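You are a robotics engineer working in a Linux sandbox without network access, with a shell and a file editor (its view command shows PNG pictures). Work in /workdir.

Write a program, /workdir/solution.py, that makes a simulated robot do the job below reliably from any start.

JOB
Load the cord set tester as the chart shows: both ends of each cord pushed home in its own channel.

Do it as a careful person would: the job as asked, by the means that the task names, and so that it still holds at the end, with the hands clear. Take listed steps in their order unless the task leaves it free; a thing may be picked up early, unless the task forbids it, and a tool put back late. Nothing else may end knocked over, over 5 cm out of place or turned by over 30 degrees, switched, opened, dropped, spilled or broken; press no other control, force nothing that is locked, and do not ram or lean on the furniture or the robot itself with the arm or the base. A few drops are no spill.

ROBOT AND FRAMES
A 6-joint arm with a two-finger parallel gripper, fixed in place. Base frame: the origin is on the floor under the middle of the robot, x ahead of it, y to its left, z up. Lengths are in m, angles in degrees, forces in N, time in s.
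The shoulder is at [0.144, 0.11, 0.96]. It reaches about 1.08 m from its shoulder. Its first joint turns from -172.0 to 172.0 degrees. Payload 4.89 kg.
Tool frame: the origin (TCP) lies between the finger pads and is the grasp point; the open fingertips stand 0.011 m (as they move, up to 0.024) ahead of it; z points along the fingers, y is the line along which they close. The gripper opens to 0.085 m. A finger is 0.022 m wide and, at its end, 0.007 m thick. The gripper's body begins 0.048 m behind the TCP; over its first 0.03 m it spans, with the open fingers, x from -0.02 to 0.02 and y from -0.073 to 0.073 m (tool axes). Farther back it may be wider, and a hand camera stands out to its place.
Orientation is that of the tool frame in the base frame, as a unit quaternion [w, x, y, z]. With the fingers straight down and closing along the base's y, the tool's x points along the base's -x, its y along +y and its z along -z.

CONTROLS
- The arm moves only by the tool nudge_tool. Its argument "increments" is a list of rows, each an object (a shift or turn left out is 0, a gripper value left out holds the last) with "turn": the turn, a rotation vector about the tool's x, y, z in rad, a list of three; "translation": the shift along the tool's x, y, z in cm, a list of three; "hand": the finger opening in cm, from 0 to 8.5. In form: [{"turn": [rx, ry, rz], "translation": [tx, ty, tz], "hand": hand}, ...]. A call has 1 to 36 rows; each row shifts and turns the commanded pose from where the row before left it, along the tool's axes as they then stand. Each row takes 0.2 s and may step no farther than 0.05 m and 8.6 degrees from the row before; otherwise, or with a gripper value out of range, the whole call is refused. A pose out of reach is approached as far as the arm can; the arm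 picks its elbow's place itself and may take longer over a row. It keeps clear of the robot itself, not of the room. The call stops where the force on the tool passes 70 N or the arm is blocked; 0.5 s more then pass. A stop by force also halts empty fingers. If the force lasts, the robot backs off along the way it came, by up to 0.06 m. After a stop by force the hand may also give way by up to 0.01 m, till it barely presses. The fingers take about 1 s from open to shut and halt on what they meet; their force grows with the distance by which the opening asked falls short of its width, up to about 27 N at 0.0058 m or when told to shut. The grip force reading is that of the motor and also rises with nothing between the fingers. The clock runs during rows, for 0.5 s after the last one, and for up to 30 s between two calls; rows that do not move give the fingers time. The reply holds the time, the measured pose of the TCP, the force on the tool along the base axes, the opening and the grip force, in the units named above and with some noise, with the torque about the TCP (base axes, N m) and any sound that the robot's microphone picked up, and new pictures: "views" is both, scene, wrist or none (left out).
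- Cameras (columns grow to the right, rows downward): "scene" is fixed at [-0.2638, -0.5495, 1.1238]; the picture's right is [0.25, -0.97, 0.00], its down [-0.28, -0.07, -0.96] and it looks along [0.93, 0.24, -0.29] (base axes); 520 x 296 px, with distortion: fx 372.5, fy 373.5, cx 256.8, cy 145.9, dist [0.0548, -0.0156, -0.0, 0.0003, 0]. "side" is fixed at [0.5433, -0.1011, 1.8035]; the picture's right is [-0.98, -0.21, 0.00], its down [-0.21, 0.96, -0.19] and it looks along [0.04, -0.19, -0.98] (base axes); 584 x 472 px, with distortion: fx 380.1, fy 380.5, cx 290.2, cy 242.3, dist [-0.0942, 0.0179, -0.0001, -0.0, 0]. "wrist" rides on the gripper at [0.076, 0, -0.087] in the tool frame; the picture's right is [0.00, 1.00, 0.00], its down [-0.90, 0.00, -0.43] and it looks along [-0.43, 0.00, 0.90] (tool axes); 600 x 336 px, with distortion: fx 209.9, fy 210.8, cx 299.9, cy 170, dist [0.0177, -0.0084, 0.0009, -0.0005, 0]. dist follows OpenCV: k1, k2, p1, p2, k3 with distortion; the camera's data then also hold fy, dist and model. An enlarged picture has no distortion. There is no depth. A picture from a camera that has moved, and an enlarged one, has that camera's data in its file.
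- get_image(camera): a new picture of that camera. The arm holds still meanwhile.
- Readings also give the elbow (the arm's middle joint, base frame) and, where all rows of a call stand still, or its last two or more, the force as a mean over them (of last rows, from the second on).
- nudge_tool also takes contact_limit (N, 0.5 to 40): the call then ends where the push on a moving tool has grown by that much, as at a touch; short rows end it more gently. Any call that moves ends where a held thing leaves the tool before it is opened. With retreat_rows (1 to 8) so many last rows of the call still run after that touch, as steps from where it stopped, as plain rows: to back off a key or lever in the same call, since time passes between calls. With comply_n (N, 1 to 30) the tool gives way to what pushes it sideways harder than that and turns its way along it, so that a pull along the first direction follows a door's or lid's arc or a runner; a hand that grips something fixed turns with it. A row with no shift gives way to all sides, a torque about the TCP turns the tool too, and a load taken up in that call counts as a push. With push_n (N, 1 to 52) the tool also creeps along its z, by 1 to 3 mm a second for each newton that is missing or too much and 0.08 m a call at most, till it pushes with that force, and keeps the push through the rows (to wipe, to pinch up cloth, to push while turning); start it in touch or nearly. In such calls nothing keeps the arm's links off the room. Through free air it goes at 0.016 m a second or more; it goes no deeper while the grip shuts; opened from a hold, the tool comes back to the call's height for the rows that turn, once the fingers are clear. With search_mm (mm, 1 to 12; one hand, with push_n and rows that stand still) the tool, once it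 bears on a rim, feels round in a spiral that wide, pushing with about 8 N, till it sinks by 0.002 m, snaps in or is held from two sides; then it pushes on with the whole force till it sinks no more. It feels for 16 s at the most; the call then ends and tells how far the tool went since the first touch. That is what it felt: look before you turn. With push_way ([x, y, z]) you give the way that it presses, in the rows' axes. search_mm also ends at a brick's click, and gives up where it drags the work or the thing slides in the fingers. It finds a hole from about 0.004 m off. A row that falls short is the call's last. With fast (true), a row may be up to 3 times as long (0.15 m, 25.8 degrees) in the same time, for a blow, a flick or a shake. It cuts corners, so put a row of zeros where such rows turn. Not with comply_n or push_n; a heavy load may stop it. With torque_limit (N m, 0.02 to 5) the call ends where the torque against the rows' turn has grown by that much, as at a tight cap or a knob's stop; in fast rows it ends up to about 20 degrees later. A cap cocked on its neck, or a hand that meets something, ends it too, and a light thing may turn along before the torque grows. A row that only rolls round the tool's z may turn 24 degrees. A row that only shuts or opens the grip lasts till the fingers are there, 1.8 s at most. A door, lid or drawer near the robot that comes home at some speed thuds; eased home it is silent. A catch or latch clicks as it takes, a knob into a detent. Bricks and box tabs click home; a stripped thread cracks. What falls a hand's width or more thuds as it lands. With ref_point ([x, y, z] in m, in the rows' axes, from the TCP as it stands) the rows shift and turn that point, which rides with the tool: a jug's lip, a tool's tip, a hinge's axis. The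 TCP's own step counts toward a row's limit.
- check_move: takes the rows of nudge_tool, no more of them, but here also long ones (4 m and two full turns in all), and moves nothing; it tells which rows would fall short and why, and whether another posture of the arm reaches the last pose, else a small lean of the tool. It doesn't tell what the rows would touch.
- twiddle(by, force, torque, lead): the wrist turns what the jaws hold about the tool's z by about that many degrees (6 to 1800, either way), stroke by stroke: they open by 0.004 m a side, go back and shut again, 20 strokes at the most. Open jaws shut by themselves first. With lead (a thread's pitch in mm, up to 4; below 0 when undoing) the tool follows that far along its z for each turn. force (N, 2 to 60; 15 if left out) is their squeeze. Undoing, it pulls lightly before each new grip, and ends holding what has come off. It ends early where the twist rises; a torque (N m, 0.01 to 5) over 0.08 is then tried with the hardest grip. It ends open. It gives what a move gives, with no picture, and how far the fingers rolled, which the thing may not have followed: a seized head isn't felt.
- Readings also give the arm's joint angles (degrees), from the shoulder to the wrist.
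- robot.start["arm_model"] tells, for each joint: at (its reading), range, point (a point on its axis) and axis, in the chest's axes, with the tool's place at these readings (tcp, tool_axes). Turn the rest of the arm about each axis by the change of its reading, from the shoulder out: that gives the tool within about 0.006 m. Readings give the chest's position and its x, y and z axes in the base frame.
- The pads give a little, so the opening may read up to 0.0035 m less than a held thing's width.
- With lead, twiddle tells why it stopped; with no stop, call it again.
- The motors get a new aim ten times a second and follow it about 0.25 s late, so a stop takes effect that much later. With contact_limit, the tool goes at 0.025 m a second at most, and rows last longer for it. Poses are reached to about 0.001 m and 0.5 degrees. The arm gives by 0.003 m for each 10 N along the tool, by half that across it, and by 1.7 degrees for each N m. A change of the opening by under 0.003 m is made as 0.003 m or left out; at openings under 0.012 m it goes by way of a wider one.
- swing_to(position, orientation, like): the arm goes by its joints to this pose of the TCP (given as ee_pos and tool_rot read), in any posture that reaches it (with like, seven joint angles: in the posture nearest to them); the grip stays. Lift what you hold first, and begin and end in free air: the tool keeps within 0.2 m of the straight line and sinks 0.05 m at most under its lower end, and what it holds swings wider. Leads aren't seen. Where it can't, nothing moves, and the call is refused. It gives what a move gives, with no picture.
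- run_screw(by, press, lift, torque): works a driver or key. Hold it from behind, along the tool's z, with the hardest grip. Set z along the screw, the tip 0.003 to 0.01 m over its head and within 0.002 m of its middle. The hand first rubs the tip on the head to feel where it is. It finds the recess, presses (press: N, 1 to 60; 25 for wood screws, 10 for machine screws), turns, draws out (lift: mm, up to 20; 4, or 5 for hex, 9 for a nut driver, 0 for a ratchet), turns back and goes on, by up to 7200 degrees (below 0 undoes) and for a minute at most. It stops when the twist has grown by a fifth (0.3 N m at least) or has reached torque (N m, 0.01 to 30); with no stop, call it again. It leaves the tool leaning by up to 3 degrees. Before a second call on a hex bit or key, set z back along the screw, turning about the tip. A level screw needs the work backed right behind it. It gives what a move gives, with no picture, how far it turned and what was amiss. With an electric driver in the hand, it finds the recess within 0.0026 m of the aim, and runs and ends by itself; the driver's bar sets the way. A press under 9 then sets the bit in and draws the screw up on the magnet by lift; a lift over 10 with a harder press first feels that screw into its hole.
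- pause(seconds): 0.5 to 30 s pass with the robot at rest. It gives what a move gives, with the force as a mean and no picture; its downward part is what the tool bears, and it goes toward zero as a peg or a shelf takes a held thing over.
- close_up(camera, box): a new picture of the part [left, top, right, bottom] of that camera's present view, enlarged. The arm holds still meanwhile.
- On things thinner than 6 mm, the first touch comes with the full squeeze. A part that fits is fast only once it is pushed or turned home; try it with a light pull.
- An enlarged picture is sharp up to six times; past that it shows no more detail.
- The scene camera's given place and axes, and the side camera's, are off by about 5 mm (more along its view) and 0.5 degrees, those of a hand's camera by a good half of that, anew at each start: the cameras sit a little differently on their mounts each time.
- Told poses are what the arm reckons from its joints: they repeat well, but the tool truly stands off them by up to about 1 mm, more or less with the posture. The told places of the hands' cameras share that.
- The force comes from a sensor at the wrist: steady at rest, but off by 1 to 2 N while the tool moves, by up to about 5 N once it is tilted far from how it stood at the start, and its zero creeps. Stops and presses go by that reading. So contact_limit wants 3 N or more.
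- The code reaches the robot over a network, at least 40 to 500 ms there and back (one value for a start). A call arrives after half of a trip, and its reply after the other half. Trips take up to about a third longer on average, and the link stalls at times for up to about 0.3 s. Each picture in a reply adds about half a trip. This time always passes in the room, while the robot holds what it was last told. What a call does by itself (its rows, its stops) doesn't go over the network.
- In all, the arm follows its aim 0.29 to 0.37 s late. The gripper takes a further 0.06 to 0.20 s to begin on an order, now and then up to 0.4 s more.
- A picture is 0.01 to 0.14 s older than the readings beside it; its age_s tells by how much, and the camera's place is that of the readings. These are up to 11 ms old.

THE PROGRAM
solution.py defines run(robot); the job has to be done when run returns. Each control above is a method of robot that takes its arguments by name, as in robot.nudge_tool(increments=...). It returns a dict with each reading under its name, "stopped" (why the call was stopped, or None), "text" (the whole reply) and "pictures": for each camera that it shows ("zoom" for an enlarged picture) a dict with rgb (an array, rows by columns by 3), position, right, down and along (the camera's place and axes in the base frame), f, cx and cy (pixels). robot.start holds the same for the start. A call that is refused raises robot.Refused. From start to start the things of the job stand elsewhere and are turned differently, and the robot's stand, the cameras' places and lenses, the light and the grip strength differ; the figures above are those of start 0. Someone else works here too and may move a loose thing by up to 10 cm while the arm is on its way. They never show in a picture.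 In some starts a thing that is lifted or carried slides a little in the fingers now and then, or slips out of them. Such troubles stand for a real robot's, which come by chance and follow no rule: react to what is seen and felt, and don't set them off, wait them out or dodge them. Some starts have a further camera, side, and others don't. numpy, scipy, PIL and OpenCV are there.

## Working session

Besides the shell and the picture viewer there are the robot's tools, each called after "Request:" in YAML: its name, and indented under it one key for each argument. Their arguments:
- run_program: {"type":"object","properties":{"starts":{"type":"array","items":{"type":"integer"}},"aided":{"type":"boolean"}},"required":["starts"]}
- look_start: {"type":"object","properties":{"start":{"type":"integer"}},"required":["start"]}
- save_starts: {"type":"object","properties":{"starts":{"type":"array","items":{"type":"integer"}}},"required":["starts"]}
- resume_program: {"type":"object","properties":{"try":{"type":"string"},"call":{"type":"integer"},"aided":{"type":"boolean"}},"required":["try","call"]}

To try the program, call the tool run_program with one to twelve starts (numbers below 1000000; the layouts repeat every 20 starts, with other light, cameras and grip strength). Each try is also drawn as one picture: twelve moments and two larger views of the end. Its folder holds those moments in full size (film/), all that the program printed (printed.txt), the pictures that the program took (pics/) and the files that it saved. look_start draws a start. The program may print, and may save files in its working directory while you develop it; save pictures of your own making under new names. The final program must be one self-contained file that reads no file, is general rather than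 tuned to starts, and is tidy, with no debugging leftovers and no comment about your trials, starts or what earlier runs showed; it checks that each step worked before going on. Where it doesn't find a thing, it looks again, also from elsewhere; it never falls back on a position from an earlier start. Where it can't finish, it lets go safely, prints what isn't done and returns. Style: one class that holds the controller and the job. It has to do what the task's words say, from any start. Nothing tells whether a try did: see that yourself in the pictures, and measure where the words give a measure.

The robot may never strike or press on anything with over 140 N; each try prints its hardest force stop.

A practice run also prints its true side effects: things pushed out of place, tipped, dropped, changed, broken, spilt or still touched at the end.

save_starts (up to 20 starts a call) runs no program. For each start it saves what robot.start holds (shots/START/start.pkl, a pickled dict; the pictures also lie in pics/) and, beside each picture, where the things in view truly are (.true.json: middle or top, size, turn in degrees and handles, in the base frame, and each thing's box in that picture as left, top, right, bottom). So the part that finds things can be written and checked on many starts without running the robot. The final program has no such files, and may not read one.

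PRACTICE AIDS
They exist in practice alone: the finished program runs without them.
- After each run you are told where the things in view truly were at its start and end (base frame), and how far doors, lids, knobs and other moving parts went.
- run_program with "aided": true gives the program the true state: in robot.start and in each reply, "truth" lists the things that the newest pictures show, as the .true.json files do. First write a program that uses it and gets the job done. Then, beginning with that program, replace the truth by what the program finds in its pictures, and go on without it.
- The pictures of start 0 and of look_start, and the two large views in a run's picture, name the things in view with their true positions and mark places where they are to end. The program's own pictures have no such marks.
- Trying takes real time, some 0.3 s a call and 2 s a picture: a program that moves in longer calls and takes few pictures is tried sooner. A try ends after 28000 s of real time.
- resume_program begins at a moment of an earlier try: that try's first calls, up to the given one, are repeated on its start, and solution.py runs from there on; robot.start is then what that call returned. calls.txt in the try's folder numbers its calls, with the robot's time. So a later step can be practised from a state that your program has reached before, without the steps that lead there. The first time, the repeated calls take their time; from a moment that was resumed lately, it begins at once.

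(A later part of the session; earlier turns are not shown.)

```bash
cd /workdir && cat src/b_vision.py
```

```text
def label_colours(image):
    """For each pixel the index in SHADES of the nearest shade, once the table's blue is made true."""
    image = np.nan_to_num(image)
    blue = (image[..., 2] > 1.4 * image[..., 0]) & (image[..., 2] > image[..., 1]) & (image[..., 2] > 60)
    if blue.sum() > 200:
        image = image * (SHADES["table"][0] / np.median(image[blue], 0))
    distances = []
    for colour, darkest, lightest in SHADES.values():
        level = np.clip(image @ colour / np.dot(colour, colour), darkest, lightest)
        distances.append(np.linalg.norm(image - level[..., None] * colour, axis=-1))
    return np.argmin(distances, 0)


def table_map(view, xs, ys, height=CORD_RADIUS):
    """The view's colour labels on a level grid; -1 where it shows nothing."""
    grid = level_grid(xs, ys, height)
    image = sample(view.image, project(view, grid))
    labels = np.where(np.isnan(image[..., 0]), -1, label_colours(image))
    return SimpleNamespace(view=view, grid=grid, labels=labels, cell=xs[1] - xs[0])


def mask_of(seen, colour):
    return (seen.labels == COLOURS.index(colour)).astype(np.uint8)


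def table_edges(maps):
    """Where the blue table ends to the left, to the right and in front."""
    across = np.concatenate([seen.grid[0, (seen.labels == TABLE).mean(0) > 0.3, 0] for seen in maps])
    front = np.median([seen.grid[(seen.labels == TABLE).mean(1) > 0.3, 0, 1].min() for seen in maps])
    return SimpleNamespace(left=across.min(), right=across.max(), front=front)


def disk(radius):
    return cv2.getStructuringElement(cv2.MORPH_ELLIPSE, (2 * round(radius) + 1,) * 2)


def end_solids(kind):
    """Corners of an end's convex parts (body, boot, then pins), about its body's middle; it points along y."""
    size = END_SIZE[kind]
    signs = np.array(list(itertools.product((-1, 1), repeat=3)))
    arc = np.linspace(0, np.pi / 2, 5)
    octant = np.array([[np.cos(a) * np.cos(b), np.sin(a) * np.cos(b), np.sin(b)] for a in arc for b in arc])
    body = ((size / 2 - 0.0032 + 0.0032 * octant) * signs[:, None]).reshape(-1, 3)
    boot = np.array([[radius * np.cos(a), y - size[1] / 2, radius * np.sin(a)]
                     for y, radius in ((0, 0.0052), (-0.012, 0.0034)) for a in np.arange(16) * np.pi / 8])
    pins = [signs * np.array(pin) / 2 + [x, (size[1] + pin[1]) / 2, 0] for x, pin in END_PINS[kind]]
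    return [body, boot, *pins]


def end_shift(view, kind, middle, heading, reach):
    """How far an end lies from `middle`, going by its outline and taking it to be level; None if it isn't seen."""
    solids = [middle + solid @ rotation(heading * UP).T for solid in end_solids(kind)]
    hulls = [cv2.convexHull(project(view, solid).astype(np.float32))[:, 0] for solid in solids]
    pixels, normals = [], []
    for hull in hulls[:2]:
        ring = np.vstack([hull, hull[:1]])
        run = np.append(0, np.cumsum(np.linalg.norm(np.diff(ring, axis=0), axis=1)))
        for at in np.linspace(0, run[-1], 100 if hull is hulls[0] else 30, endpoint=False):
            side = np.searchsorted(run, at, "right") - 1
            along = (ring[side + 1] - ring[side]) / (run[side + 1] - run[side])
            pixel = ring[side] + (at - run[side]) * along
            if all(cv2.pointPolygonTest(other, pixel.tolist(), True) < -2 for other in hulls if other is not hull):
                pixels.append(pixel)
                normals.append([along[1], -along[0]])
    pixels, normals = np.array(pixels), np.array(normals)
    found, clear = find_edges(view, pixels, normals, reach, False)
    return level_shift(view, middle, pixels, found, normals, clear)


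def socket_shift(view, lane, kind):
    """How far a socket lies from where it is reckoned to be; None if it isn't seen."""
    outline = socket_outline(lane, kind)
    return level_shift(view, outline[0].mean(0), project(view, outline[0]), *find_marks(view, outline, 20))


def end_shadow(seen, kind, middle, heading, corner, shape):
    """The cells that an end's coloured parts cover, in a patch of the map that begins at `corner`."""
    shadow = np.zeros(shape, np.uint8)
    for solid in end_solids(kind)[:2 if kind == "plug" else 3]:
        points = middle + solid @ rotation(heading * UP).T
        cells = (back_project(seen.view, project(seen.view, points), corner[2]) - corner)[:, :2] / seen.cell
        cv2.fillConvexPoly(shadow, cv2.convexHull(np.round(16 * cells).astype(np.int32)), 1, shift=4)
    return shadow


def thick_spots(seen, mask):
    """Cells at the middle of those thick parts of the mask that are about as large as one end or two."""
    thick = cv2.morphologyEx(mask, cv2.MORPH_OPEN, disk(0.005 / seen.cell))
    _, _, stats, middles = cv2.connectedComponentsWithStats(thick)
    areas = stats[:, cv2.CC_STAT_AREA] * seen.cell ** 2
    return [(round(middles[k, 1]), round(middles[k, 0])) for k in np.argsort(-areas) if 0.0002 < areas[k] < 0.003][:4]


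def find_end(seen, mask, kind):
    """The end of that kind which fits the mask best, lying flat on the table; it is struck from the mask."""
    half = round(0.042 / seen.cell)

    def attempt(spot, heading):
        window = tuple(slice(max(k - 2 * half, 0), k + 2 * half) for k in spot)
        places = seen.grid[window]
        around = np.array([*seen.grid[spot][:2], END_SIZE[kind][2] / 2])
        corner = seen.grid[spot] - np.array([half, half, 0]) * seen.cell
        shadow = end_shadow(seen, kind, around, heading, corner, (2 * half + 1,) * 2)
        kernel = (2.0 * shadow - cv2.dilate(shadow, disk(0.004 / seen.cell))) / shadow.sum()
        scores = cv2.filter2D(mask[window].astype(np.float32), -1, kernel, borderType=cv2.BORDER_CONSTANT)
        best = scores > scores.max() - 0.01
        best &= np.linalg.norm(places - places.reshape(-1, 3)[scores.argmax()], axis=2) < 0.004
        return SimpleNamespace(kind=kind, spot=spot, score=scores.max(), heading=wrap(heading),
                               middle=np.array([*places[best].mean(0)[:2], around[2]]))

    fits = [attempt(spot, a) for spot in thick_spots(seen, mask) for a in np.radians(np.arange(-180, 180, 12))]
    if not fits:
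        return None
    end = max(fits, key=lambda fit: fit.score)
    end = max((attempt(end.spot, end.heading + a) for a in np.radians(np.arange(-8, 9, 2))), key=lambda fit: fit.score)
    if end.score < 0.5:
        return None
    mask[cv2.dilate(end_shadow(seen, kind, end.middle, end.heading, seen.grid[0, 0], mask.shape), disk(1)) > 0] = 0
    return end


def cheapest_ways(cost, start):
    """Dijkstra over a grid of costs from one cell: total cost and predecessor of each cell."""
    index = np.arange(cost.size).reshape(cost.shape)
    pairs = [(index[:, 1:], index[:, :-1], 1), (index[1:], index[:-1], 1),
             (index[1:, 1:], index[:-1, :-1], 2 ** 0.5), (index[1:, :-1], index[:-1, 1:], 2 ** 0.5)]
    first, second = (np.concatenate([pair[k].ravel() for pair in pairs]) for k in (0, 1))
    length = np.concatenate([np.full(pair[0].size, pair[2]) for pair in pairs])
    weight = length * (cost.ravel()[first] + cost.ravel()[second]) / 2
    graph = coo_matrix((weight, (first, second)), (cost.size, cost.size))
    return dijkstra(graph, directed=False, indices=start, return_predecessors=True)


def trace_cord(seen, colour):
    """A loose cord: its ends, its course from plug to connector, and the cords that lie over it."""
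    own = mask_of(seen, colour)
    rest = own.copy()
    ends = {kind: find_end(seen, rest, kind) for kind in ("connector", "plug")}
    if None in ends.values():
        return None
    cords = ((seen.labels >= 0) & (seen.labels < len(COLOURS))).astype(np.uint8)
    cost = np.where(cv2.dilate(cords, disk(2)), 8.0, 40.0)
    cost = np.where(own, 2 - cv2.GaussianBlur(own.astype(np.float32), (0, 0), 1.5), cost)
    points = seen.grid.reshape(-1, 3)
    boots = [np.linalg.norm(points - (ends[kind].middle - 0.027 * direction(ends[kind].heading)), axis=1).argmin()
             for kind in ("plug", "connector")]
    totals, previous = cheapest_ways(cost, boots)

    def way(side, cell):
        cells = [cell]
        while cells[-1] != boots[side]:
            cells.append(previous[side, cells[-1]])
        return cells

    def course_of(cells):
        course = ndimage.gaussian_filter1d(points[cells], 4, axis=0, mode="nearest")
        return course, np.append(0, np.cumsum(np.linalg.norm(np.diff(course, axis=0), axis=1)))

    cells = way(1, boots[0])
    if np.mean(cords.ravel()[cells]) < 0.93:
        return None
    if course_of(cells)[1][-1] < 0.8 * CORD_LENGTH:  # it touches itself: go by way of its farthest point
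        pieces = ndimage.label(cv2.dilate(own, disk(2)))[0].ravel()
        joined = np.isin(pieces, pieces[cells]) & (own.ravel() > 0) & (totals.min(0) * seen.cell < CORD_LENGTH)
        far = np.where(joined, totals.min(0), 0).argmax()
        cells = way(0, far)[::-1] + way(1, far)
    course, run = course_of(cells)
    on_course = seen.labels.ravel()[cells]
    if not 0.75 < run[-1] / CORD_LENGTH < 1.2:
        return None
    over = {other for k, other in enumerate(COLOURS) if other != colour and np.sum(on_course == k) > 1}
    return SimpleNamespace(colour=colour, ends=ends, course=course, run=run, under=over)


def read_chart(view):
    """The colours of the drawn cords from the chart's first column to its last, or None."""
    top = int(np.clip(project(view, [0, TESTER_DEPTH, TESTER_TOP])[1], 0, view.image.shape[0] / 2)) + 4
    labels, grey = label_colours(view.image)[top:], view.image[top:].mean(2)
    places = {}
    for k, colour in enumerate(COLOURS):
        if colour != "white":
            drawn = cv2.morphologyEx((labels == k).astype(np.float32), cv2.MORPH_OPEN, disk(4))
            weight = cv2.GaussianBlur(drawn, (0, 0), 13)
            if weight.max() < 0.15:
                return None
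            places[colour] = np.array(np.unravel_index(weight.argmax(), weight.shape))[::-1]
    order = sorted(places, key=lambda colour: -places[colour][0])  # the wrist camera sees the chart upside down
    steps = np.diff([places[colour] for colour in order], axis=0)
    pitch = np.sort(steps, 0)[1]
    columns = np.maximum(np.round(steps[:, 0] / min(pitch[0], -1)), 1)
    if columns.sum() > 4 or np.abs(steps - columns[:, None] * pitch).max() > 0.25 * -pitch[0]:
        return None
    if columns.sum() == 4:
        order.insert(columns.argmax() + 1, "white")
        return order
    lines = cv2.blur(cv2.morphologyEx(grey, cv2.MORPH_BLACKHAT, disk(3)), (int(-0.7 * pitch[0]),) * 2)
    before, after = np.nan_to_num(sample(lines, np.array([[places[order[0]] - pitch, places[order[-1]] + pitch]]))[0])
    if max(before, after) < 1.5 * min(before, after):
        return None
    return ["white", *order] if before > after else [*order, "white"]


def cord_points(cord):
    """Points all over a loose cord, with the corners of its ends."""
    corners = [end.middle + np.vstack(end_solids(kind))[::4] @ rotation(end.heading * UP).T
               for kind, end in cord.ends.items()]
    return np.vstack([cord.course, *corners])


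def loop_hold(cord, others):
    """Where to grip a cord, near its middle and clear of the others, and its direction toward the connector."""
    off_middle = np.abs(cord.run - cord.run[-1] / 2)
    crowd = cKDTree(np.vstack([np.full((1, 3), 9.0), *map(cord_points, others)])[:, :2])
    room = np.minimum(crowd.query(cord.course[:, :2])[0], 0.024)
    k = np.argmax(np.where(off_middle < 0.03, room - 0.35 * off_middle, -1))
    along = cord.course[k + 6] - cord.course[k - 6]
    return cord.course[k], along / np.linalg.norm(along)


def cord_nearby(view, colour, point, along):
    """The point on the cord abreast of `point`, if the cord still runs there in that direction; else None."""
    across = np.cross(along, UP)
    offsets = np.arange(-0.02, 0.0201, 0.0005)
    grid = point + offsets[:, None, None] * across + np.arange(-0.007, 0.0071, 0.0005)[:, None] * along
    own = (label_colours(view.image) == COLOURS.index(colour)).astype(np.float32)
    cover = np.nan_to_num(sample(own, project(view, grid))).mean(1)
    ridge = np.convolve(cover, np.array([-1] * 5 + [0] * 3 + [2] * 7 + [0] * 3 + [-1] * 5) / 14, "valid")
    return point + offsets[11 + ridge.argmax()] * across if ridge.max() > 0.35 else None


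def swing_path(low, high, count):
    """Points from beyond `low` to `high` on a flattened quarter circle, as a cord's middle goes round its ends."""
    parts = (1 - np.cos(np.pi * np.arange(1, count + 1) / count)) / 2
    level = (1 - np.cos(np.pi / 2 * parts) + parts) / 2
    up = (np.sin(np.pi / 2 * parts) + parts) / 2
    return low + (high - low) * np.column_stack([level, level, up])


def taken_span(cord):
    """The stretch along the tester in which no other cord can be laid down because of this one."""
    points = cord_points(cord)
    room = np.interp(points[:, 1], [-0.31, -0.25, -0.19, -0.15], [0.0, 0.048, 0.048, 0.062])
    return (points[:, 0] - room).min(), (points[:, 0] + room).max()


def plan_moves(spans, under, goals, places, detours, slack):
    """Moves (colour, place) that bring each loose cord to its lane with at most so many detours, or None.

    `places` are those at which a cord may be parked, and `slack` is how far cords may crowd each other.
    """
    def free(place, colour, margin):
        return all(not low + slack - margin < place < high - slack + margin
                   for other, (low, high) in spans.items() if other != colour)

    def without(colour):
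        return {other: over - {colour} for other, over in under.items() if other != colour}

    if not spans:
        return []
    uppermost = [colour for colour in spans if not under.get(colour)]
    for colour in uppermost:
        if free(goals[colour], colour, 0.01):
            left = [place for place in places if abs(place - goals[colour]) > PARKED_SPAN - 0.01 - slack]
            others = {other: span for other, span in spans.items() if other != colour}
            rest = plan_moves(others, without(colour), goals, left, detours, slack)
            return None if rest is None else [(colour, goals[colour]), *rest]
    for colour in uppermost if detours else []:
        open_places = np.array([place for place in places if free(place, colour, 0)])
        for stretch in np.split(open_places, 1 + np.flatnonzero(np.diff(open_places) > 0.015)):
            for place in dict.fromkeys(stretch[[len(stretch) // 2, 0, -1]] if len(stretch) else []):
                parked = {**spans, colour: (place - PARKED_SPAN, place + PARKED_SPAN)}
                rest = plan_moves(parked, without(colour), goals, places, detours - 1, slack)
                if rest is not None:
                    return [(colour, place), *rest]
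    return None
```

```bash
cd /workdir && cat src/c_class.py; cat src/t_debug.py
```

```text
class CordLoader:
    """Holds the arm's controller and the job."""

    def __init__(self, robot):
        self.robot = robot
        self.reply = robot.start
        self.origin = np.array([0, 0, TABLE_HEIGHT])
        self.turn = 0.0
        self.camera_error = np.zeros(6)
        self.aim_pos, self.aim_axes = self.tool_pose()
        self.angles = np.array([heading_of(-self.aim_axes[:, 0]), 0.0, 0.0])
        start = self.view_of(robot.start["pictures"]["wrist"], "wrist")
        self.table = None
        self.lanes = {}
        self.seated = {colour: set() for colour in COLOURS}
        self.detours = 0
        self.grip = None
        self.mount = (self.aim_axes.T @ (start.pos - self.aim_pos), self.aim_axes.T @ start.axes)

    # ---- readings

    def tool_pose(self):
        w, x, y, z = self.reply["tool_rot"]
        to_work = rotation(-self.turn * UP)
        return to_work @ (self.reply["ee_pos"] - self.origin), to_work @ Rotation.from_quat([x, y, z, w]).as_matrix()

    def force(self):
        return rotation(-self.turn * UP) @ self.reply.get("mean force", self.reply["force"])

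    def move_frame(self, origin, heading):
        """Put the working frame at a place given in the present one."""
        back = rotation(-heading * UP)
        self.origin = self.origin + rotation(self.turn * UP) @ origin
        self.turn += heading
        self.aim_pos, self.aim_axes = back @ (self.aim_pos - origin), back @ self.aim_axes
        self.angles = self.angles - [heading, 0, 0]

    # ---- pictures

    def view_of(self, picture, camera):
        focal = np.array([picture["f"], picture.get("fy", picture["f"])])
        centre = np.array([picture["cx"], picture["cy"]])
        image = picture["rgb"]
        if "dist" in picture:
            lens = np.array([[focal[0], 0, centre[0]], [0, focal[1], centre[1]], [0, 0, 1]])
            maps = cv2.initUndistortRectifyMap(lens, np.asarray(picture["dist"], float), None, lens,
                                               image.shape[1::-1], cv2.CV_32FC1)
            image = cv2.remap(image, *maps, cv2.INTER_CUBIC, borderMode=cv2.BORDER_REPLICATE)
        to_work = rotation(-self.turn * UP)
        axes = Rotation.from_matrix(np.column_stack([picture["right"], picture["down"], picture["along"]]))
        view = SimpleNamespace(image=image.astype(np.float32), focal=focal, centre=centre,
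                               pos=to_work @ (picture["position"] - self.origin), axes=to_work @ axes.as_matrix())
        return shifted_camera(view, self.camera_error) if camera == "wrist" else view

    def look(self, camera="wrist"):
        return self.view_of(self.robot.get_image(camera=camera)["pictures"][camera], camera)

    def look_close(self, point, width, lowest_row=None):
        """An enlarged wrist picture, `width` plain pixels wide, centred on a point if it can be."""
        plain = self.robot.start["pictures"]["wrist"]
        rows, columns = plain["rgb"].shape[:2]
        pos, axes = self.tool_pose()
        camera = SimpleNamespace(pos=pos + axes @ self.mount[0], axes=axes @ self.mount[1],
                                 focal=plain["f"], centre=np.array([plain["cx"], plain["cy"]]))
        half = np.array([width, width * rows / columns]) / 2
        middle = project(shifted_camera(camera, self.camera_error), point)
        middle = np.clip(middle, half, [columns, lowest_row or rows] - half)
        box = [int(round(v)) for v in (*(middle - half), *(middle + half))]
        return self.view_of(self.robot.close_up(camera="wrist", box=box)["pictures"]["zoom"], "wrist")

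    # ---- motion

    def arm_posture(self, pos, angles):
        """For a tool pose: how much reach the arm has to spare, and the heading in which it points."""
        model = self.robot.start["arm_model"]
        joint, axis = np.array(model["point"]), np.array(model["axis"])
        upper, fore = np.linalg.norm(joint[3] - joint[1]), np.linalg.norm(np.cross(joint[4] - joint[3], axis[3]))
        aside, wrist = (joint[6] - joint[0]) @ axis[1], abs((joint[6] - joint[5]) @ axis[5])
        hand = np.linalg.norm(joint[6] - model["tcp"]) + abs((joint[6] - joint[5]) @ axis[6])
        base = rotation(-self.turn * UP) @ (self.robot.start["chest position"] + joint[0] - self.origin)
        fingers = tool_axes(*angles)[:, 2]
        to_wrist = pos - hand * fingers - base
        heading = heading_of(to_wrist) - np.arcsin(min(1, aside / np.hypot(*to_wrist[:2])))
        left = direction(heading + np.pi / 2)
        link = np.cross(fingers, left)
        stretch = np.linalg.norm(to_wrist - wrist * link / np.linalg.norm(link) - aside * left)
        return upper + fore - stretch, heading

    def reaches(self, pos, angles):
        return self.arm_posture(np.asarray(pos), angles)[0] > 0.012

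    def rows_through(self, poses, hand=None):
        """One row for each pose (position, angles), continuing from the commanded pose."""
        rows = []
        for pos, angles in poses:
            shift = np.round(100 * self.aim_axes.T @ (pos - self.aim_pos), 2)
            spin = np.round(Rotation.from_matrix(self.aim_axes.T @ tool_axes(*angles)).as_rotvec(), 3)
            self.aim_pos = self.aim_pos + self.aim_axes @ shift / 100
            self.aim_axes = self.aim_axes @ rotation(spin)
            self.angles = np.array(angles)
            rows.append({"translation": shift.tolist(), "turn": spin.tolist()})
            if hand is not None:
                rows[-1]["hand"] = round(100 * hand, 2)
        return rows

    def follow(self, poses, hand=None, pressing=False, **options):
        """Run through the poses. False if the arm was stopped on the way."""
        rows = self.rows_through(poses, hand)
        for first in range(0, len(rows), 36):
            self.reply = self.robot.nudge_tool(increments=rows[first:first + 36], **options)
            if self.reply["stopped"]:
                self.aim_pos, self.aim_axes = self.tool_pose()
                return False
        if not pressing:
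            pos, axes = self.tool_pose()
            trust = 1.0 if np.linalg.norm(pos - self.aim_pos) > 0.003 else 0.25
            self.aim_pos = self.aim_pos + trust * (pos - self.aim_pos)
            self.aim_axes = self.aim_axes @ rotation(trust * Rotation.from_matrix(self.aim_axes.T @ axes).as_rotvec())
        return True

    def line(self, start, end, step=0.04, eased=False):
        """Poses on the straight way between two poses, at most `step` apart."""
        (pos0, angles0), (pos1, angles1) = start, end
        shift, spin = np.subtract(pos1, pos0), np.subtract(angles1, angles0)
        count = max(np.linalg.norm(shift) / step, np.abs(spin).sum() / np.radians(7.5), 0.5)
        count = int(np.ceil(count * (1.6 if eased else 1)))
        parts = np.arange(1, count + 1) / count
        if eased:
            parts = (1 - np.cos(np.pi * parts)) / 2
        return [(pos0 + t * shift, angles0 + t * spin) for t in parts]

    def go(self, pos, angles=None, step=0.04, eased=False, **options):
        target = (pos, self.angles if angles is None else angles)
        return self.follow(self.line((self.aim_pos, self.angles), target, step, eased), **options)

    def set_hand(self, opening):
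        self.reply = self.robot.nudge_tool(increments=[{"hand": round(100 * opening, 2)}])
        return self.reply["opening"]

    def travel(self, pos, angles, hand=None):
        """Go to a pose by way of a height that clears the tester and the cords."""
        here = (self.aim_pos, self.angles)
        stops = [(np.array([*p[:2], max(p[2], TRAVEL_HEIGHT)]), a) for p, a in (here, (pos, angles))]
        if here[0][2] < TRAVEL_HEIGHT - 0.01:
            self.go(*stops[0])
        poses = self.line((self.aim_pos, self.angles), stops[1])
        if pos[2] < TRAVEL_HEIGHT:
            poses += self.line(stops[1], (pos, angles), 0.025)
        if not self.follow(poses, hand):
            raise RuntimeError(f"the arm was stopped on its way: {self.reply['stopped']}")

    def travel_near(self, pos, angles, hand=None):
        """Travel to a viewpoint, drawn in toward the robot as far as its reach demands."""
        pos = np.array(pos, float)
        for _ in range(40):
            if self.reaches(pos, angles):
                break
            pos -= 0.01 * direction(self.arm_posture(pos, angles)[1])
        self.travel(pos, np.array(angles), hand)

    # ---- the tester

    def lookouts(self):
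        """Places worth searching for the tester: the blue table first, then all round the robot."""
        view = self.view_of(self.robot.start["pictures"]["scene"], "scene")
        grid = level_grid(np.arange(-1.3, 1.3, 0.01), np.arange(-1.3, 1.3, 0.01), 0.0)
        colour = np.nan_to_num(sample(view.image, project(view, grid)))
        blue = (colour[..., 2] > 1.45 * colour[..., 0]) & (colour[..., 2] > colour[..., 1])
        blue &= np.linalg.norm(grid, axis=2) < 1.2
        middle = grid[blue].mean(0) if blue.sum() > 300 else self.aim_pos * [1, 1, 0]
        return [rotation(np.radians(a) * UP) @ middle for a in (0, 20, -20, 45, -45)]

    def find_tester(self):
        for target in self.lookouts():
            facing = self.angles[0] + wrap(heading_of(target) - self.angles[0])
            for _ in range(3):
                self.travel_near(target - 0.10 * direction(facing) + 0.38 * UP, (facing, np.radians(25), 0), WIDE_OPEN)
                score, target, facing = match_tester(self.look(), target, facing)
                if score > 0.75:
                    self.move_frame(target, facing)
                    if self.calibrate():
                        return
                    target, facing = np.zeros(3), 0.0
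                if score < 0.45:
                    break
        raise RuntimeError("the tester was not found")

    def calibrate(self):
        """Fit the tester's exact place and the wrist camera's mounting error to views of the sockets."""
        sights = []
        for lane, heading, lean, height in ((2, 0, 25, 0.36), (0, 35, 25, 0.13), (1, -35, 30, 0.13), (2, 0, 8, 0.13),
                                            (2, 0, 38, 0.13), (3, 35, 30, 0.13), (4, -35, 25, 0.13), (3, 0, 15, 0.3)):
            socket = np.array([LANES[lane], 0, SOCKET_HEIGHT])
            angles = np.radians([heading, lean, 0])
            self.travel_near([*(socket - (0.03 + height / 4) * direction(angles[0]))[:2], height], angles)
            outline = np.concatenate([socket_outline(LANES[lane], kind) for kind in SOCKET_MARKS], 1)
            sights.append((self.look_close(socket, 140 if height < 0.2 else 100), outline))
        error = fit_sights(sights)
        if error is not None:
            self.move_frame(error[:3], error[3])
            self.camera_error = self.camera_error + error[4:]
        return error is not None

    def consult_chart(self):
        """The lane of each cord, as the chart behind the tester shows."""
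        for across, back, height, lean in ((0, 0.12, 0.28, 62), (0, 0.16, 0.33, 55), (0.12, 0.12, 0.3, 60),
                                           (-0.12, 0.12, 0.3, 60), (0, 0.08, 0.34, 52)):
            self.travel_near([across, -back, height], np.radians([0, lean, 0]))
            order = read_chart(self.look_close([across, 0.25, 0.16], 340, CLEAR_ROWS))
            if order:
                return dict(zip(order, LANES))
        raise RuntimeError("the chart could not be read")

    # ---- the cords on the table

    def look_down(self, across, back=0.21, height=0.39, lean=0):
        """A map of the table from above a place in front of the tester."""
        self.travel_near([across, -back, height], np.radians([0, lean, 0]), WIDE_OPEN)
        view = self.look_close([self.aim_pos[0], -back, 0], 348, CLEAR_ROWS)
        seen = back_project(view, np.array([[0, 0], view.image.shape[1::-1]]), 0)
        near, far = np.sort(seen[:, 1])
        return table_map(view, np.arange(*np.sort(seen[:, 0]), 0.001), np.arange(near, min(far, 0), 0.001))

    def on_table(self, point):
        return self.table.left < point[0] < self.table.right and point[1] > self.table.front - 0.015

    def survey(self, colours):
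        """The loose cords of these colours that can be made out, by colour."""
        sides = (-0.28, 0.0, 0.28) if self.aim_pos[0] < 0 else (0.28, 0.0, -0.28)
        maps = [self.look_down(across) for across in sides]
        if self.table is None:
            self.table = table_edges(maps)
        cords = {}
        for colour in colours:
            sightings = sorted(((seen, seen.grid[spot]) for seen in maps for spot in thick_spots(seen, mask_of(seen, colour))
                                if self.on_table(seen.grid[spot])),
                               key=lambda pair: abs(pair[1][0] - pair[0].view.pos[0]))
            tried = list({id(seen): seen for seen, _ in sightings}.values())
            again = (self.look_down(np.clip(sightings[0][1][0] + aside, -0.45, 0.5), back, 0.42)
                     for aside, back in ((0, 0.27), (0.1, 0.2), (-0.1, 0.33)) if sightings)
            cord = next(filter(None, (trace_cord(seen, colour) for seen in itertools.chain(tried, again))), None)
            if cord:
                cords[colour] = cord
        return cords

    def next_move(self, cords):
        """Which cord to carry next and where along the tester to lay it down."""
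        spans = {colour: taken_span(cord) for colour, cord in cords.items()}
        under = {colour: {other for other in cord.under if other in cords and colour not in cords[other].under}
                 for colour, cord in cords.items()}
        filled = [self.lanes[colour] for colour in COLOURS if colour not in cords and self.seated[colour]]
        places = [place for place in np.arange(self.table.left + 0.125, self.table.right - 0.075, 0.005)
                  if all(abs(place - lane) > PARKED_SPAN - 0.01 for lane in filled)
                  and self.reaches([place, -TOUCH_DOWN, CARRY_HEIGHT], (np.pi / 2, 0, 0))]
        for slack, order in itertools.product((0, 0.01, 0.025, 0.05, 1), (under, {})):
            for detours in range(4):
                moves = plan_moves(spans, order, self.lanes, places, detours, slack + 0.004 * max(0, self.detours - 4))
                if moves:
                    return moves[0]

    # ---- carrying a cord by the middle of its loop

    def lower_onto(self, pos, angles, opening):
        """Bring the open fingers down round something; False, with the hand raised, if they land on anything."""
        self.travel(pos + 0.028 * UP, angles, opening)
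        if self.go(pos, step=0.007, contact_limit=8) or self.aim_pos[2] < pos[2] + 0.002:
            return True
        self.rise()
        return False

    def rise(self):
        self.go(np.array([*self.aim_pos[:2], TRAVEL_HEIGHT]), step=0.025)

    def take_loop(self, cord, others):
        """Grip a cord near its middle. Gives the heading that puts the plug on the left, or None."""
        point, along = loop_hold(cord, others)
        arm = self.arm_posture(point, (0, 0, 0))[1]
        heading, final = arm + wrap(heading_of(-along) - arm), np.pi / 2
        if abs(heading - arm) > np.radians(140):
            heading, final = arm + wrap(heading_of(along) - arm), -np.pi / 2
        angles = np.array([heading, 0, 0])
        self.travel(np.array([*point[:2], TRAVEL_HEIGHT]), angles, LOOP_OPENING)
        point = cord_nearby(self.look_close(point, 170, CLEAR_ROWS - 10), cord.colour, point, along)
        if point is None:
            return None
        sag = 0.012 if point[1] < self.table.front - 0.025 else 0.0
        if not self.lower_onto(np.array([*point[:2], LOOP_GRIP_HEIGHT - sag]), angles, LOOP_OPENING):
            return None
        if 0.0015 < self.set_hand(0) < 0.0068:
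            return final
        self.let_go(LOOP_OPENING)
        return None

    def let_go(self, opening):
        self.set_hand(opening)
        self.rise()

    def carry(self, cord, place, others):
        """Hang a cord from its middle and lay it down at `place` with its ends toward the tester."""
        final = self.take_loop(cord, others)
        if final is None:
            return False
        start, angles = self.aim_pos.copy(), self.angles
        foot = np.mean([end.middle + 0.02 * direction(end.heading) for end in cord.ends.values()], 0)
        top = np.array([foot[0], min(foot[1], -TOUCH_DOWN), start[2] + HANG - 0.02])
        lift = [(pos, angles) for pos in swing_path(start, top, 14)]
        high = (np.array([*top[:2], CARRY_HEIGHT]), angles)
        over = (np.array([place, -0.13, CARRY_HEIGHT]), np.array([final, 0, 0]))
        touch = np.array([place, -TOUCH_DOWN, HANG + 0.006])
        down = [(pos, over[1]) for pos in swing_path(np.array([place, -TOUCH_DOWN - 0.205, 0.028]), touch, 14)[-2::-1]]
        down.append((np.array([place, -TOUCH_DOWN - 0.205, 0.028]), over[1]))
        held = (self.follow(lift + self.line(lift[-1], high, 0.025) + self.line(high, over, 0.03, eased=True))
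                and self.follow(self.line(over, (touch, over[1]), 0.02, eased=True))
                and self.follow(down))
        self.let_go(LOOP_OPENING)
        return held

    # ---- plugging in

    def home(self, colour, kind):
        """Where the middle of an end's body is once it is pushed home."""
        return np.array([self.lanes[colour] + SOCKET_OFFSET[kind], -END_SIZE[kind][1] / 2, SOCKET_HEIGHT])

    def find_in_lane(self, colour):
        """The next end to plug in, if the cord's loose ends lie fairly in front of their sockets; else None."""
        seen = self.look_down(self.lanes[colour], 0.115, 0.17, 9)
        mask = mask_of(seen, colour)
        for kind in self.seated[colour]:
            shadow = end_shadow(seen, kind, self.home(colour, kind), 0, seen.grid[0, 0], mask.shape)
            mask[cv2.dilate(shadow, disk(3)) > 0] = 0
        ends = [find_end(seen, mask, kind) for kind in ("connector", "plug") if kind not in self.seated[colour]]
        for end in ends:
            if not end or abs(end.heading) > np.radians(70) or abs(end.middle - self.home(colour, end.kind))[0] > 0.08:
                return None
        return ends[-1] if len(ends) == 1 or ends[0].middle[0] > ends[1].middle[0] + 0.02 else None

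    def held_end(self):
        """Where the middle of the held end's body is, by the arm's reckoning."""
        pos, axes = self.tool_pose()
        return pos + axes @ self.grip

    def holding_at(self, middle):
        """The tool pose that has the held end level and square to the tester, with its middle at that place."""
        angles = np.array([0, END_LEAN, 0])
        return middle - tool_axes(*angles) @ self.grip, angles

    def take_end(self, kind, middle, heading):
        """Grip an end by the sides of its body and note how it sits in the hand."""
        angles = np.array([heading, END_LEAN, 0])
        above = END_GRIP_HEIGHT - END_SIZE[kind][2] / 2
        pos = middle + above * UP - (0.001 + above * np.tan(END_LEAN)) * direction(heading)
        if not self.lower_onto(pos, angles, END_OPENING):
            return False
        shift = None
        if abs(self.set_hand(0) - END_SIZE[kind][0]) < 0.0022:
            pos, axes = self.tool_pose()
            self.grip = axes.T @ (middle - pos) * [1, 0, 1]
            shift = end_shift(self.look_close(middle, 190), kind, self.held_end(), heading, 30)
        if shift is None:
            self.let_go(END_OPENING)
            return False
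        self.grip += axes.T @ shift
        return True

    def bring_to_socket(self, colour, kind):
        lifted = (self.aim_pos + (SOCKET_HEIGHT - END_SIZE[kind][2] / 2) * UP, self.angles)
        ready = self.holding_at(self.home(colour, kind) - STAND_OFF * AHEAD)
        square = (np.array([ready[0][0], min(ready[0][1], lifted[0][1] + 0.02), ready[0][2]]), ready[1])
        return self.follow(self.line((self.aim_pos, self.angles), lifted, 0.011) + self.line(lifted, square, 0.015)
                           + self.line(square, ready, 0.015))

    def take_aim(self, colour, kind):
        """Where to push the held end to, from one picture of it and its socket. None if it has slipped."""
        home, held = self.home(colour, kind), self.held_end()
        view = self.look_close(held + 0.008 * AHEAD, 190)
        slip, socket = end_shift(view, kind, held, 0, 45), socket_shift(view, self.lanes[colour], kind)
        if slip is None or np.linalg.norm(slip) > 0.0015:
            return None
        return home if socket is None else home + (socket - slip) * RIGHT

    def ease_off(self):
        """Stop pushing: command the pose that the tool has."""
        self.aim_pos, self.aim_axes = self.tool_pose()
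        self.follow([(self.aim_pos, self.angles)])

    def push_home(self, colour, kind):
        """Ease the held end's pins into their socket and push it home. True once it is there."""
        for aside, up in ((0, 0), (0, 0.0013), (0, -0.0013), (0.0012, 0), (-0.0012, 0)):
            aim = self.take_aim(colour, kind)
            if aim is None or not self.go(*self.holding_at(aim + [aside, -0.019, up]), step=0.005):
                return False
            entered = self.go(*self.holding_at(aim + [aside, -0.0105, up]), step=0.002, contact_limit=13, pressing=True)
            if entered and self.held_end()[1] > aim[1] - 0.0135:
                self.go(*self.holding_at(aim + [aside / 2, 0.007, up / 2]), step=0.002, contact_limit=28, pressing=True)
                home = "snap" in str(self.reply.get("heard")) or self.held_end()[1] > aim[1] - 0.002
                self.ease_off()
                return home
            self.ease_off()
            self.go(*self.holding_at(aim - STAND_OFF * AHEAD), step=0.006)
        return False

    def put_back(self, colour, kind):
        """Draw the held end away from its socket and set it down on the table."""
        away = self.home(colour, kind) - 0.06 * AHEAD
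        if self.reply["opening"] > 0.012 and self.go(*self.holding_at(away), step=0.005):
            self.go(*self.holding_at(np.array([*away[:2], END_SIZE[kind][2] / 2 + 0.002])), step=0.007, contact_limit=6)
        self.let_go(END_OPENING)

    def seat_gap(self, view, colour, kind):
        """How far an end stands out of its socket; infinite if it isn't seen there."""
        shift = end_shift(view, kind, self.home(colour, kind), 0, 30)
        return np.inf if shift is None or abs(shift[0]) > 0.003 else -shift[1]

    def plug_in(self, colour):
        """Push both ends of a cord that lies in its lane home. False if it has to be laid anew."""
        for _ in range(10):
            end = self.find_in_lane(colour)
            if end is None:
                break
            if not self.take_end(end.kind, end.middle, end.heading):
                continue
            if self.bring_to_socket(colour, end.kind) and self.push_home(colour, end.kind):
                self.set_hand(END_OPENING)
                self.seat_gap(self.look_close(self.home(colour, end.kind), 190), colour, end.kind)
                self.rise()
                self.seated[colour].add(end.kind)
                if len(self.seated[colour]) == 2:
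                    return True
            else:
                self.put_back(colour, end.kind)
        self.unplug(colour)
        return False

    def unplug(self, colour):
        for kind in sorted(self.seated[colour]):
            if self.take_end(kind, self.home(colour, kind), 0):
                self.put_back(colour, kind)
                self.seated[colour].remove(kind)

    def inspect(self, colour):
        self.travel_near([self.lanes[colour], -0.05, TRAVEL_HEIGHT], np.zeros(3), WIDE_OPEN)
        view = self.look_close([self.lanes[colour], -0.02, SOCKET_HEIGHT], 170)
        return [self.seat_gap(view, colour, kind) for kind in END_SIZE]

    # ---- the job

    def load(self):
        self.find_tester()
        self.lanes = self.consult_chart()
        for _ in range(25):
            loose = [colour for colour in COLOURS if not self.seated[colour]]
            if not loose:
                break
            cords = self.survey(loose)
            if not cords:
                break
            colour, place = self.next_move(cords)
            self.detours += place != self.lanes[colour]
            others = [cord for cord in cords.values() if cord.colour != colour]
            if self.carry(cords[colour], place, others) and place == self.lanes[colour]:
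                self.plug_in(colour)
        for colour in self.lanes:
            self.inspect(colour)
        self.look_down(0.0)


import pickle as _pk, sys as _sys, time as _time, traceback as _tb
_LOG=[]; _OUT=[]
def _p(*a):
    _OUT.append(' '.join(str(x) for x in a))
def _instrument(j):
    np.set_printoptions(suppress=True,precision=1,linewidth=200)
    vo=j.view_of
    def view_of(picture,camera):
        v=vo(picture,camera); f=_sys._getframe(2); names=[]
        while f and len(names)<4: names.append(f.f_code.co_name); f=f.f_back
        d=dict(vars(v)); d['image']=cv2.imencode('.png',d['image'].astype(np.uint8))[1]
        _LOG.append(dict(view=d,who=names,t=j.reply['t'],pose=j.tool_pose(),grip=None if j.grip is None else j.grip.copy(),ctx=dict(_CTX),opening=j.reply['opening']))
        return v
    j.view_of=view_of
    _CTX={}
    nt=j.robot.nudge_tool
    class Rb:
        def __getattr__(s,k): return getattr(rob,k)
        def nudge_tool(s,**k):
            r=nt(**k)
            if r['stopped'] or r.get('heard') or k.get('contact_limit',0)>10:
                _p('     t%.0f'%r['t'],'stop:',str(r['stopped'])[8:60],'heard:',r.get('heard'),'F',rotation(-j.turn*UP)@r['force'],'open',r['opening'],'y %.1f'%(j.held_end()[1]*1000 if 0 else ((lambda w,x,y,z:(rotation(-j.turn*UP)@(r['ee_pos']-j.origin+Rotation.from_quat([x,y,z,w]).as_matrix()@j.grip))[1]*1000+15)(*r['tool_rot']) if j.grip is not None else 0)))
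            return r
    rob=j.robot; j.robot=Rb()
    def fmt(x):
        if isinstance(x,SimpleNamespace):
            if hasattr(x,'colour'): return x.colour
            if hasattr(x,'middle'): return '%s %s %.0f° s%.2f'%(x.kind,x.middle*1000,np.degrees(x.heading),x.score)
        if isinstance(x,dict): return list(x)
        if isinstance(x,(list,tuple)): return [fmt(y) for y in x]
        if isinstance(x,np.ndarray): return x*1000
        if isinstance(x,float): return round(float(x),4)
        return x
    def spy(name):
        m=getattr(j,name)
        def w(*a,**k):
            if a and isinstance(a[0],str) and a[0] in COLOURS: _CTX['colour']=a[0]; _CTX['kind']=a[1] if len(a)>1 else None
            r=m(*a,**k); _p('t%.0f'%j.reply['t'],name,fmt(a[:2]) if name not in('next_move','survey','take_loop','shortfall') else '','->',fmt(r),'open %.1f'%(j.reply['opening']*1000) if name.startswith('take') else ''); return r
        setattr(j,name,w)
    for fn in ('end_shift','socket_shift'):
        def mk(fn,f=globals()[fn]):
            def w(*a):
                r=f(*a); _p('      ',fn,_sys._getframe(1).f_code.co_name,None if r is None else r[:2]*1000); return r
            return w
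        globals()[fn]=mk(fn)
    for n in _SPY:
        if hasattr(j,n): spy(n)
_SPY='calibrate consult_chart survey next_move take_loop carry find_in_lane take_end push_home put_back unplug inspect'.split()
def run(robot):
    j=CordLoader(robot); _instrument(j)
    try: j.load()
    except Exception: _p(_tb.format_exc()); print(_tb.format_exc()[-600:])
    _p('seated',j.seated,'table',j.table,'err',j.camera_error*1000,'origin',j.origin.round(4).tolist())
    print('seated',sum(map(len,j.seated.values())))
    open('log.txt','w').write('\n'.join(_OUT)+'\n')
    _pk.dump(dict(log=_LOG,origin=j.origin,turn=j.turn,err=j.camera_error),open('log.pkl','wb'))
```

Request:
run_program:
  starts: [15,16,17,18,19]

```text
start 15: the program ran to its end; ended at 619 s after 350 calls; force stops 0; side effects: none; picture: runs/012_start15/film.png
truly, at the start (base frame, m): white cord middle [0.573, -0.329, 0.744]; white plug middle [0.682, -0.359, 0.749], turned -113.0 degrees; white connector middle [0.651, -0.41, 0.748], turned -121.0 degrees; orange cord middle [0.496, -0.415, 0.744]; orange plug middle [0.605, -0.444, 0.749], turned -119.0 degrees; orange connector middle [0.574, -0.496, 0.748], turned -127.0 degrees; black cord middle [0.709, -0.036, 0.743]; black plug middle [0.801, -0.102, 0.749], turned -133.0 degrees; black connector middle [0.753, -0.139, 0.748], turned -141.0 degrees; red cord middle [0.383, -0.522, 0.744]; red plug middle [0.483, -0.573, 0.749], turned -123.0 degrees; red connector middle [0.442, -0.617, 0.748], turned -131.0 degrees; yellow cord middle [0.691, -0.161, 0.744]; yellow plug middle [0.777, -0.234, 0.749], turned -147.0 degrees; yellow connector middle [0.727, -0.268, 0.748], turned -155.0 degrees
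truly, at the end (base frame, m): white cord middle [0.821, -0.163, 0.761]; white plug middle [0.912, -0.222, 0.78], turned -135.0 degrees; white connector middle [0.872, -0.261, 0.78], turned -135.0 degrees; orange cord middle [0.726, -0.257, 0.761]; orange plug middle [0.824, -0.31, 0.78], turned -135.0 degrees; orange connector middle [0.784, -0.35, 0.78], turned -135.0 degrees; black cord middle [0.645, -0.339, 0.761]; black plug middle [0.735, -0.399, 0.78], turned -135.0 degrees; black connector middle [0.695, -0.438, 0.78], turned -135.0 degrees; red cord middle [0.557, -0.427, 0.761]; red plug middle [0.647, -0.487, 0.78], turned -135.0 degrees; red connector middle [0.607, -0.527, 0.78], turned -135.0 degrees; yellow cord middle [0.459, -0.525, 0.761]; yellow plug middle [0.559, -0.576, 0.78], turned -135.0 degrees; yellow connector middle [0.519, -0.615, 0.78], turned -135.0 degrees
seated 10

start 16: the program ran to its end; ended at 546 s after 309 calls; force stops 0; side effects: none; picture: runs/012_start16/film.png
truly, at the start (base frame, m): white cord middle [0.445, -0.311, 0.744]; white plug middle [0.529, -0.386, 0.749], turned -140.0 degrees; white connector middle [0.478, -0.418, 0.748], turned -148.0 degrees; orange cord middle [0.328, -0.393, 0.744]; orange plug middle [0.43, -0.442, 0.749], turned -130.0 degrees; orange connector middle [0.39, -0.487, 0.748], turned -138.0 degrees; black cord middle [0.672, -0.06, 0.744]; black plug middle [0.722, -0.16, 0.749], turned -161.0 degrees; black connector middle [0.663, -0.172, 0.748], turned -169.0 degrees; red cord middle [0.224, -0.529, 0.744]; red plug middle [0.337, -0.532, 0.749], turned -98.0 degrees; red connector middle [0.319, -0.589, 0.748], turned -106.0 degrees; yellow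 cord middle [0.547, -0.23, 0.744]; yellow plug middle [0.658, -0.252, 0.749], turned -117.0 degrees; yellow connector middle [0.631, -0.305, 0.748], turned -125.0 degrees; loading chart middle [0.711, -0.667, 0.873], turned -130.0 degrees
truly, at the end (base frame, m): white cord middle [0.679, -0.163, 0.761]; white plug middle [0.771, -0.222, 0.78], turned -135.0 degrees; white connector middle [0.731, -0.261, 0.78], turned -135.0 degrees; orange cord middle [0.585, -0.257, 0.761]; orange plug middle [0.682, -0.31, 0.78], turned -135.0 degrees; orange connector middle [0.642, -0.35, 0.78], turned -135.0 degrees; black cord middle [0.503, -0.339, 0.762]; black plug middle [0.594, -0.399, 0.78], turned -135.0 degrees; black connector middle [0.554, -0.438, 0.78], turned -135.0 degrees; red cord middle [0.416, -0.427, 0.765]; red plug middle [0.506, -0.487, 0.78], turned -135.0 degrees; red connector middle [0.466, -0.526, 0.78], turned -135.0 degrees; yellow cord middle [0.317, -0.525, 0.761]; yellow plug middle [0.417, -0.576, 0.78], turned -135.0 degrees; yellow connector middle [0.377, -0.615, 0.78], turned -135.0 degrees
seated 10

start 17: the program ran to its end; ended at 593 s after 296 calls; force stops 0; side effects: none; picture: runs/012_start17/film.png
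truly, at the start (base frame, m): white cord middle [0.428, -0.369, 0.744]; white plug middle [0.518, -0.435, 0.749], turned -132.0 degrees; white connector middle [0.473, -0.473, 0.748], turned -144.0 degrees; orange cord middle [0.383, -0.46, 0.744]; orange plug middle [0.449, -0.551, 0.749], turned -159.0 degrees; orange connector middle [0.393, -0.572, 0.748], turned -166.0 degrees; black cord middle [0.612, -0.211, 0.744]; black plug middle [0.707, -0.27, 0.749], turned -129.0 degrees; black connector middle [0.663, -0.311, 0.748], turned -137.0 degrees; red cord middle [0.15, -0.668, 0.744]; red plug middle [0.263, -0.674, 0.749], turned -99.0 degrees; red connector middle [0.244, -0.731, 0.748], turned -107.0 degrees; yellow cord middle [0.551, -0.29, 0.744]; yellow plug middle [0.643, -0.357, 0.749], turned -143.0 degrees; yellow connector middle [0.595, -0.394, 0.748], turned -151.0 degrees
truly, at the end (base frame, m): white cord middle [0.644, -0.27, 0.761]; white plug middle [0.735, -0.328, 0.78], turned -135.0 degrees; white connector middle [0.695, -0.367, 0.78], turned -135.0 degrees; orange cord middle [0.549, -0.364, 0.761]; orange plug middle [0.647, -0.416, 0.78], turned -135.0 degrees; orange connector middle [0.607, -0.456, 0.78], turned -135.0 degrees; black cord middle [0.468, -0.445, 0.761]; black plug middle [0.559, -0.505, 0.78], turned -135.0 degrees; black connector middle [0.519, -0.544, 0.78], turned -135.0 degrees; red cord middle [0.381, -0.533, 0.76]; red plug middle [0.47, -0.593, 0.78], turned -135.0 degrees; red connector middle [0.43, -0.633, 0.78], turned -135.0 degrees; yellow cord middle [0.282, -0.631, 0.761]; yellow plug middle [0.382, -0.682, 0.78], turned -135.0 degrees; yellow connector middle [0.342, -0.721, 0.78], turned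 -135.0 degrees
seated 10

start 18: the program ran to its end; ended at 576 s after 304 calls; force stops 0; side effects: none; picture: runs/012_start18/film.png
truly, at the start (base frame, m): white cord middle [0.625, -0.276, 0.744]; white plug middle [0.684, -0.372, 0.749], turned -157.0 degrees; white connector middle [0.626, -0.388, 0.748], turned -165.0 degrees; orange cord middle [0.464, -0.381, 0.744]; orange plug middle [0.565, -0.433, 0.749], turned -131.0 degrees; orange connector middle [0.524, -0.477, 0.748], turned -139.0 degrees; black cord middle [0.751, -0.098, 0.744]; black plug middle [0.858, -0.134, 0.749], turned -115.0 degrees; black connector middle [0.825, -0.183, 0.748], turned -123.0 degrees; red cord middle [0.324, -0.494, 0.744]; red plug middle [0.437, -0.504, 0.749], turned -102.0 degrees; red connector middle [0.415, -0.561, 0.748], turned -109.0 degrees; yellow cord middle [0.679, -0.171, 0.744]; yellow plug middle [0.764, -0.245, 0.749], turned -148.0 degrees; yellow connector middle [0.714, -0.278, 0.748], turned -156.0 degrees
truly, at the end (base frame, m): white cord middle [0.821, -0.163, 0.761]; white plug middle [0.912, -0.222, 0.78], turned -135.0 degrees; white connector middle [0.872, -0.261, 0.78], turned -135.0 degrees; orange cord middle [0.726, -0.258, 0.761]; orange plug middle [0.824, -0.31, 0.78], turned -135.0 degrees; orange connector middle [0.784, -0.35, 0.78], turned -135.0 degrees; black cord middle [0.645, -0.339, 0.761]; black plug middle [0.735, -0.399, 0.78], turned -135.0 degrees; black connector middle [0.695, -0.438, 0.78], turned -135.0 degrees; red cord middle [0.558, -0.427, 0.76]; red plug middle [0.647, -0.487, 0.78], turned -135.0 degrees; red connector middle [0.607, -0.526, 0.78], turned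 -135.0 degrees; yellow cord middle [0.459, -0.525, 0.76]; yellow plug middle [0.559, -0.575, 0.78], turned -135.0 degrees; yellow connector middle [0.519, -0.615, 0.78], turned -135.0 degrees
seated 10

start 19: the program ran to its end; ended at 663 s after 322 calls; force stops 0; side effects: none; picture: runs/012_start19/film.png
truly, at the start (base frame, m): white cord middle [0.432, -0.357, 0.744]; white plug middle [0.541, -0.387, 0.749], turned -114.0 degrees; white connector middle [0.509, -0.438, 0.748], turned -122.0 degrees; orange cord middle [0.373, -0.462, 0.744]; orange plug middle [0.474, -0.514, 0.749], turned -132.0 degrees; orange connector middle [0.433, -0.558, 0.748], turned -140.0 degrees; black cord middle [0.607, -0.202, 0.745]; black plug middle [0.721, -0.19, 0.749], turned -91.0 degrees; black connector middle [0.707, -0.249, 0.748], turned -99.0 degrees; red cord middle [0.208, -0.562, 0.744]; red plug middle [0.312, -0.608, 0.749], turned -120.0 degrees; red connector middle [0.273, -0.654, 0.748], turned -128.0 degrees; yellow cord middle [0.575, -0.24, 0.745]; yellow plug middle [0.653, -0.322, 0.749], turned -152.0 degrees; yellow connector middle [0.599, -0.35, 0.748], turned -160.0 degrees
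truly, at the end (base frame, m): white cord middle [0.679, -0.234, 0.76]; white plug middle [0.771, -0.293, 0.78], turned -135.0 degrees; white connector middle [0.731, -0.332, 0.78], turned -135.0 degrees; orange cord middle [0.584, -0.328, 0.761]; orange plug middle [0.682, -0.381, 0.78], turned -135.0 degrees; orange connector middle [0.642, -0.421, 0.78], turned -135.0 degrees; black cord middle [0.483, -0.412, 0.753]; black plug middle [0.587, -0.436, 0.749], turned -108.0 degrees; black connector middle [0.554, -0.509, 0.78], turned -135.0 degrees; red cord middle [0.416, -0.498, 0.76]; red plug middle [0.506, -0.558, 0.78], turned -135.0 degrees; red connector middle [0.466, -0.597, 0.78], turned -135.0 degrees; yellow cord middle [0.317, -0.596, 0.761]; yellow plug middle [0.417, -0.646, 0.78], turned -135.0 degrees; yellow connector middle [0.377, -0.686, 0.78], turned -135.0 degrees
seated 10
```

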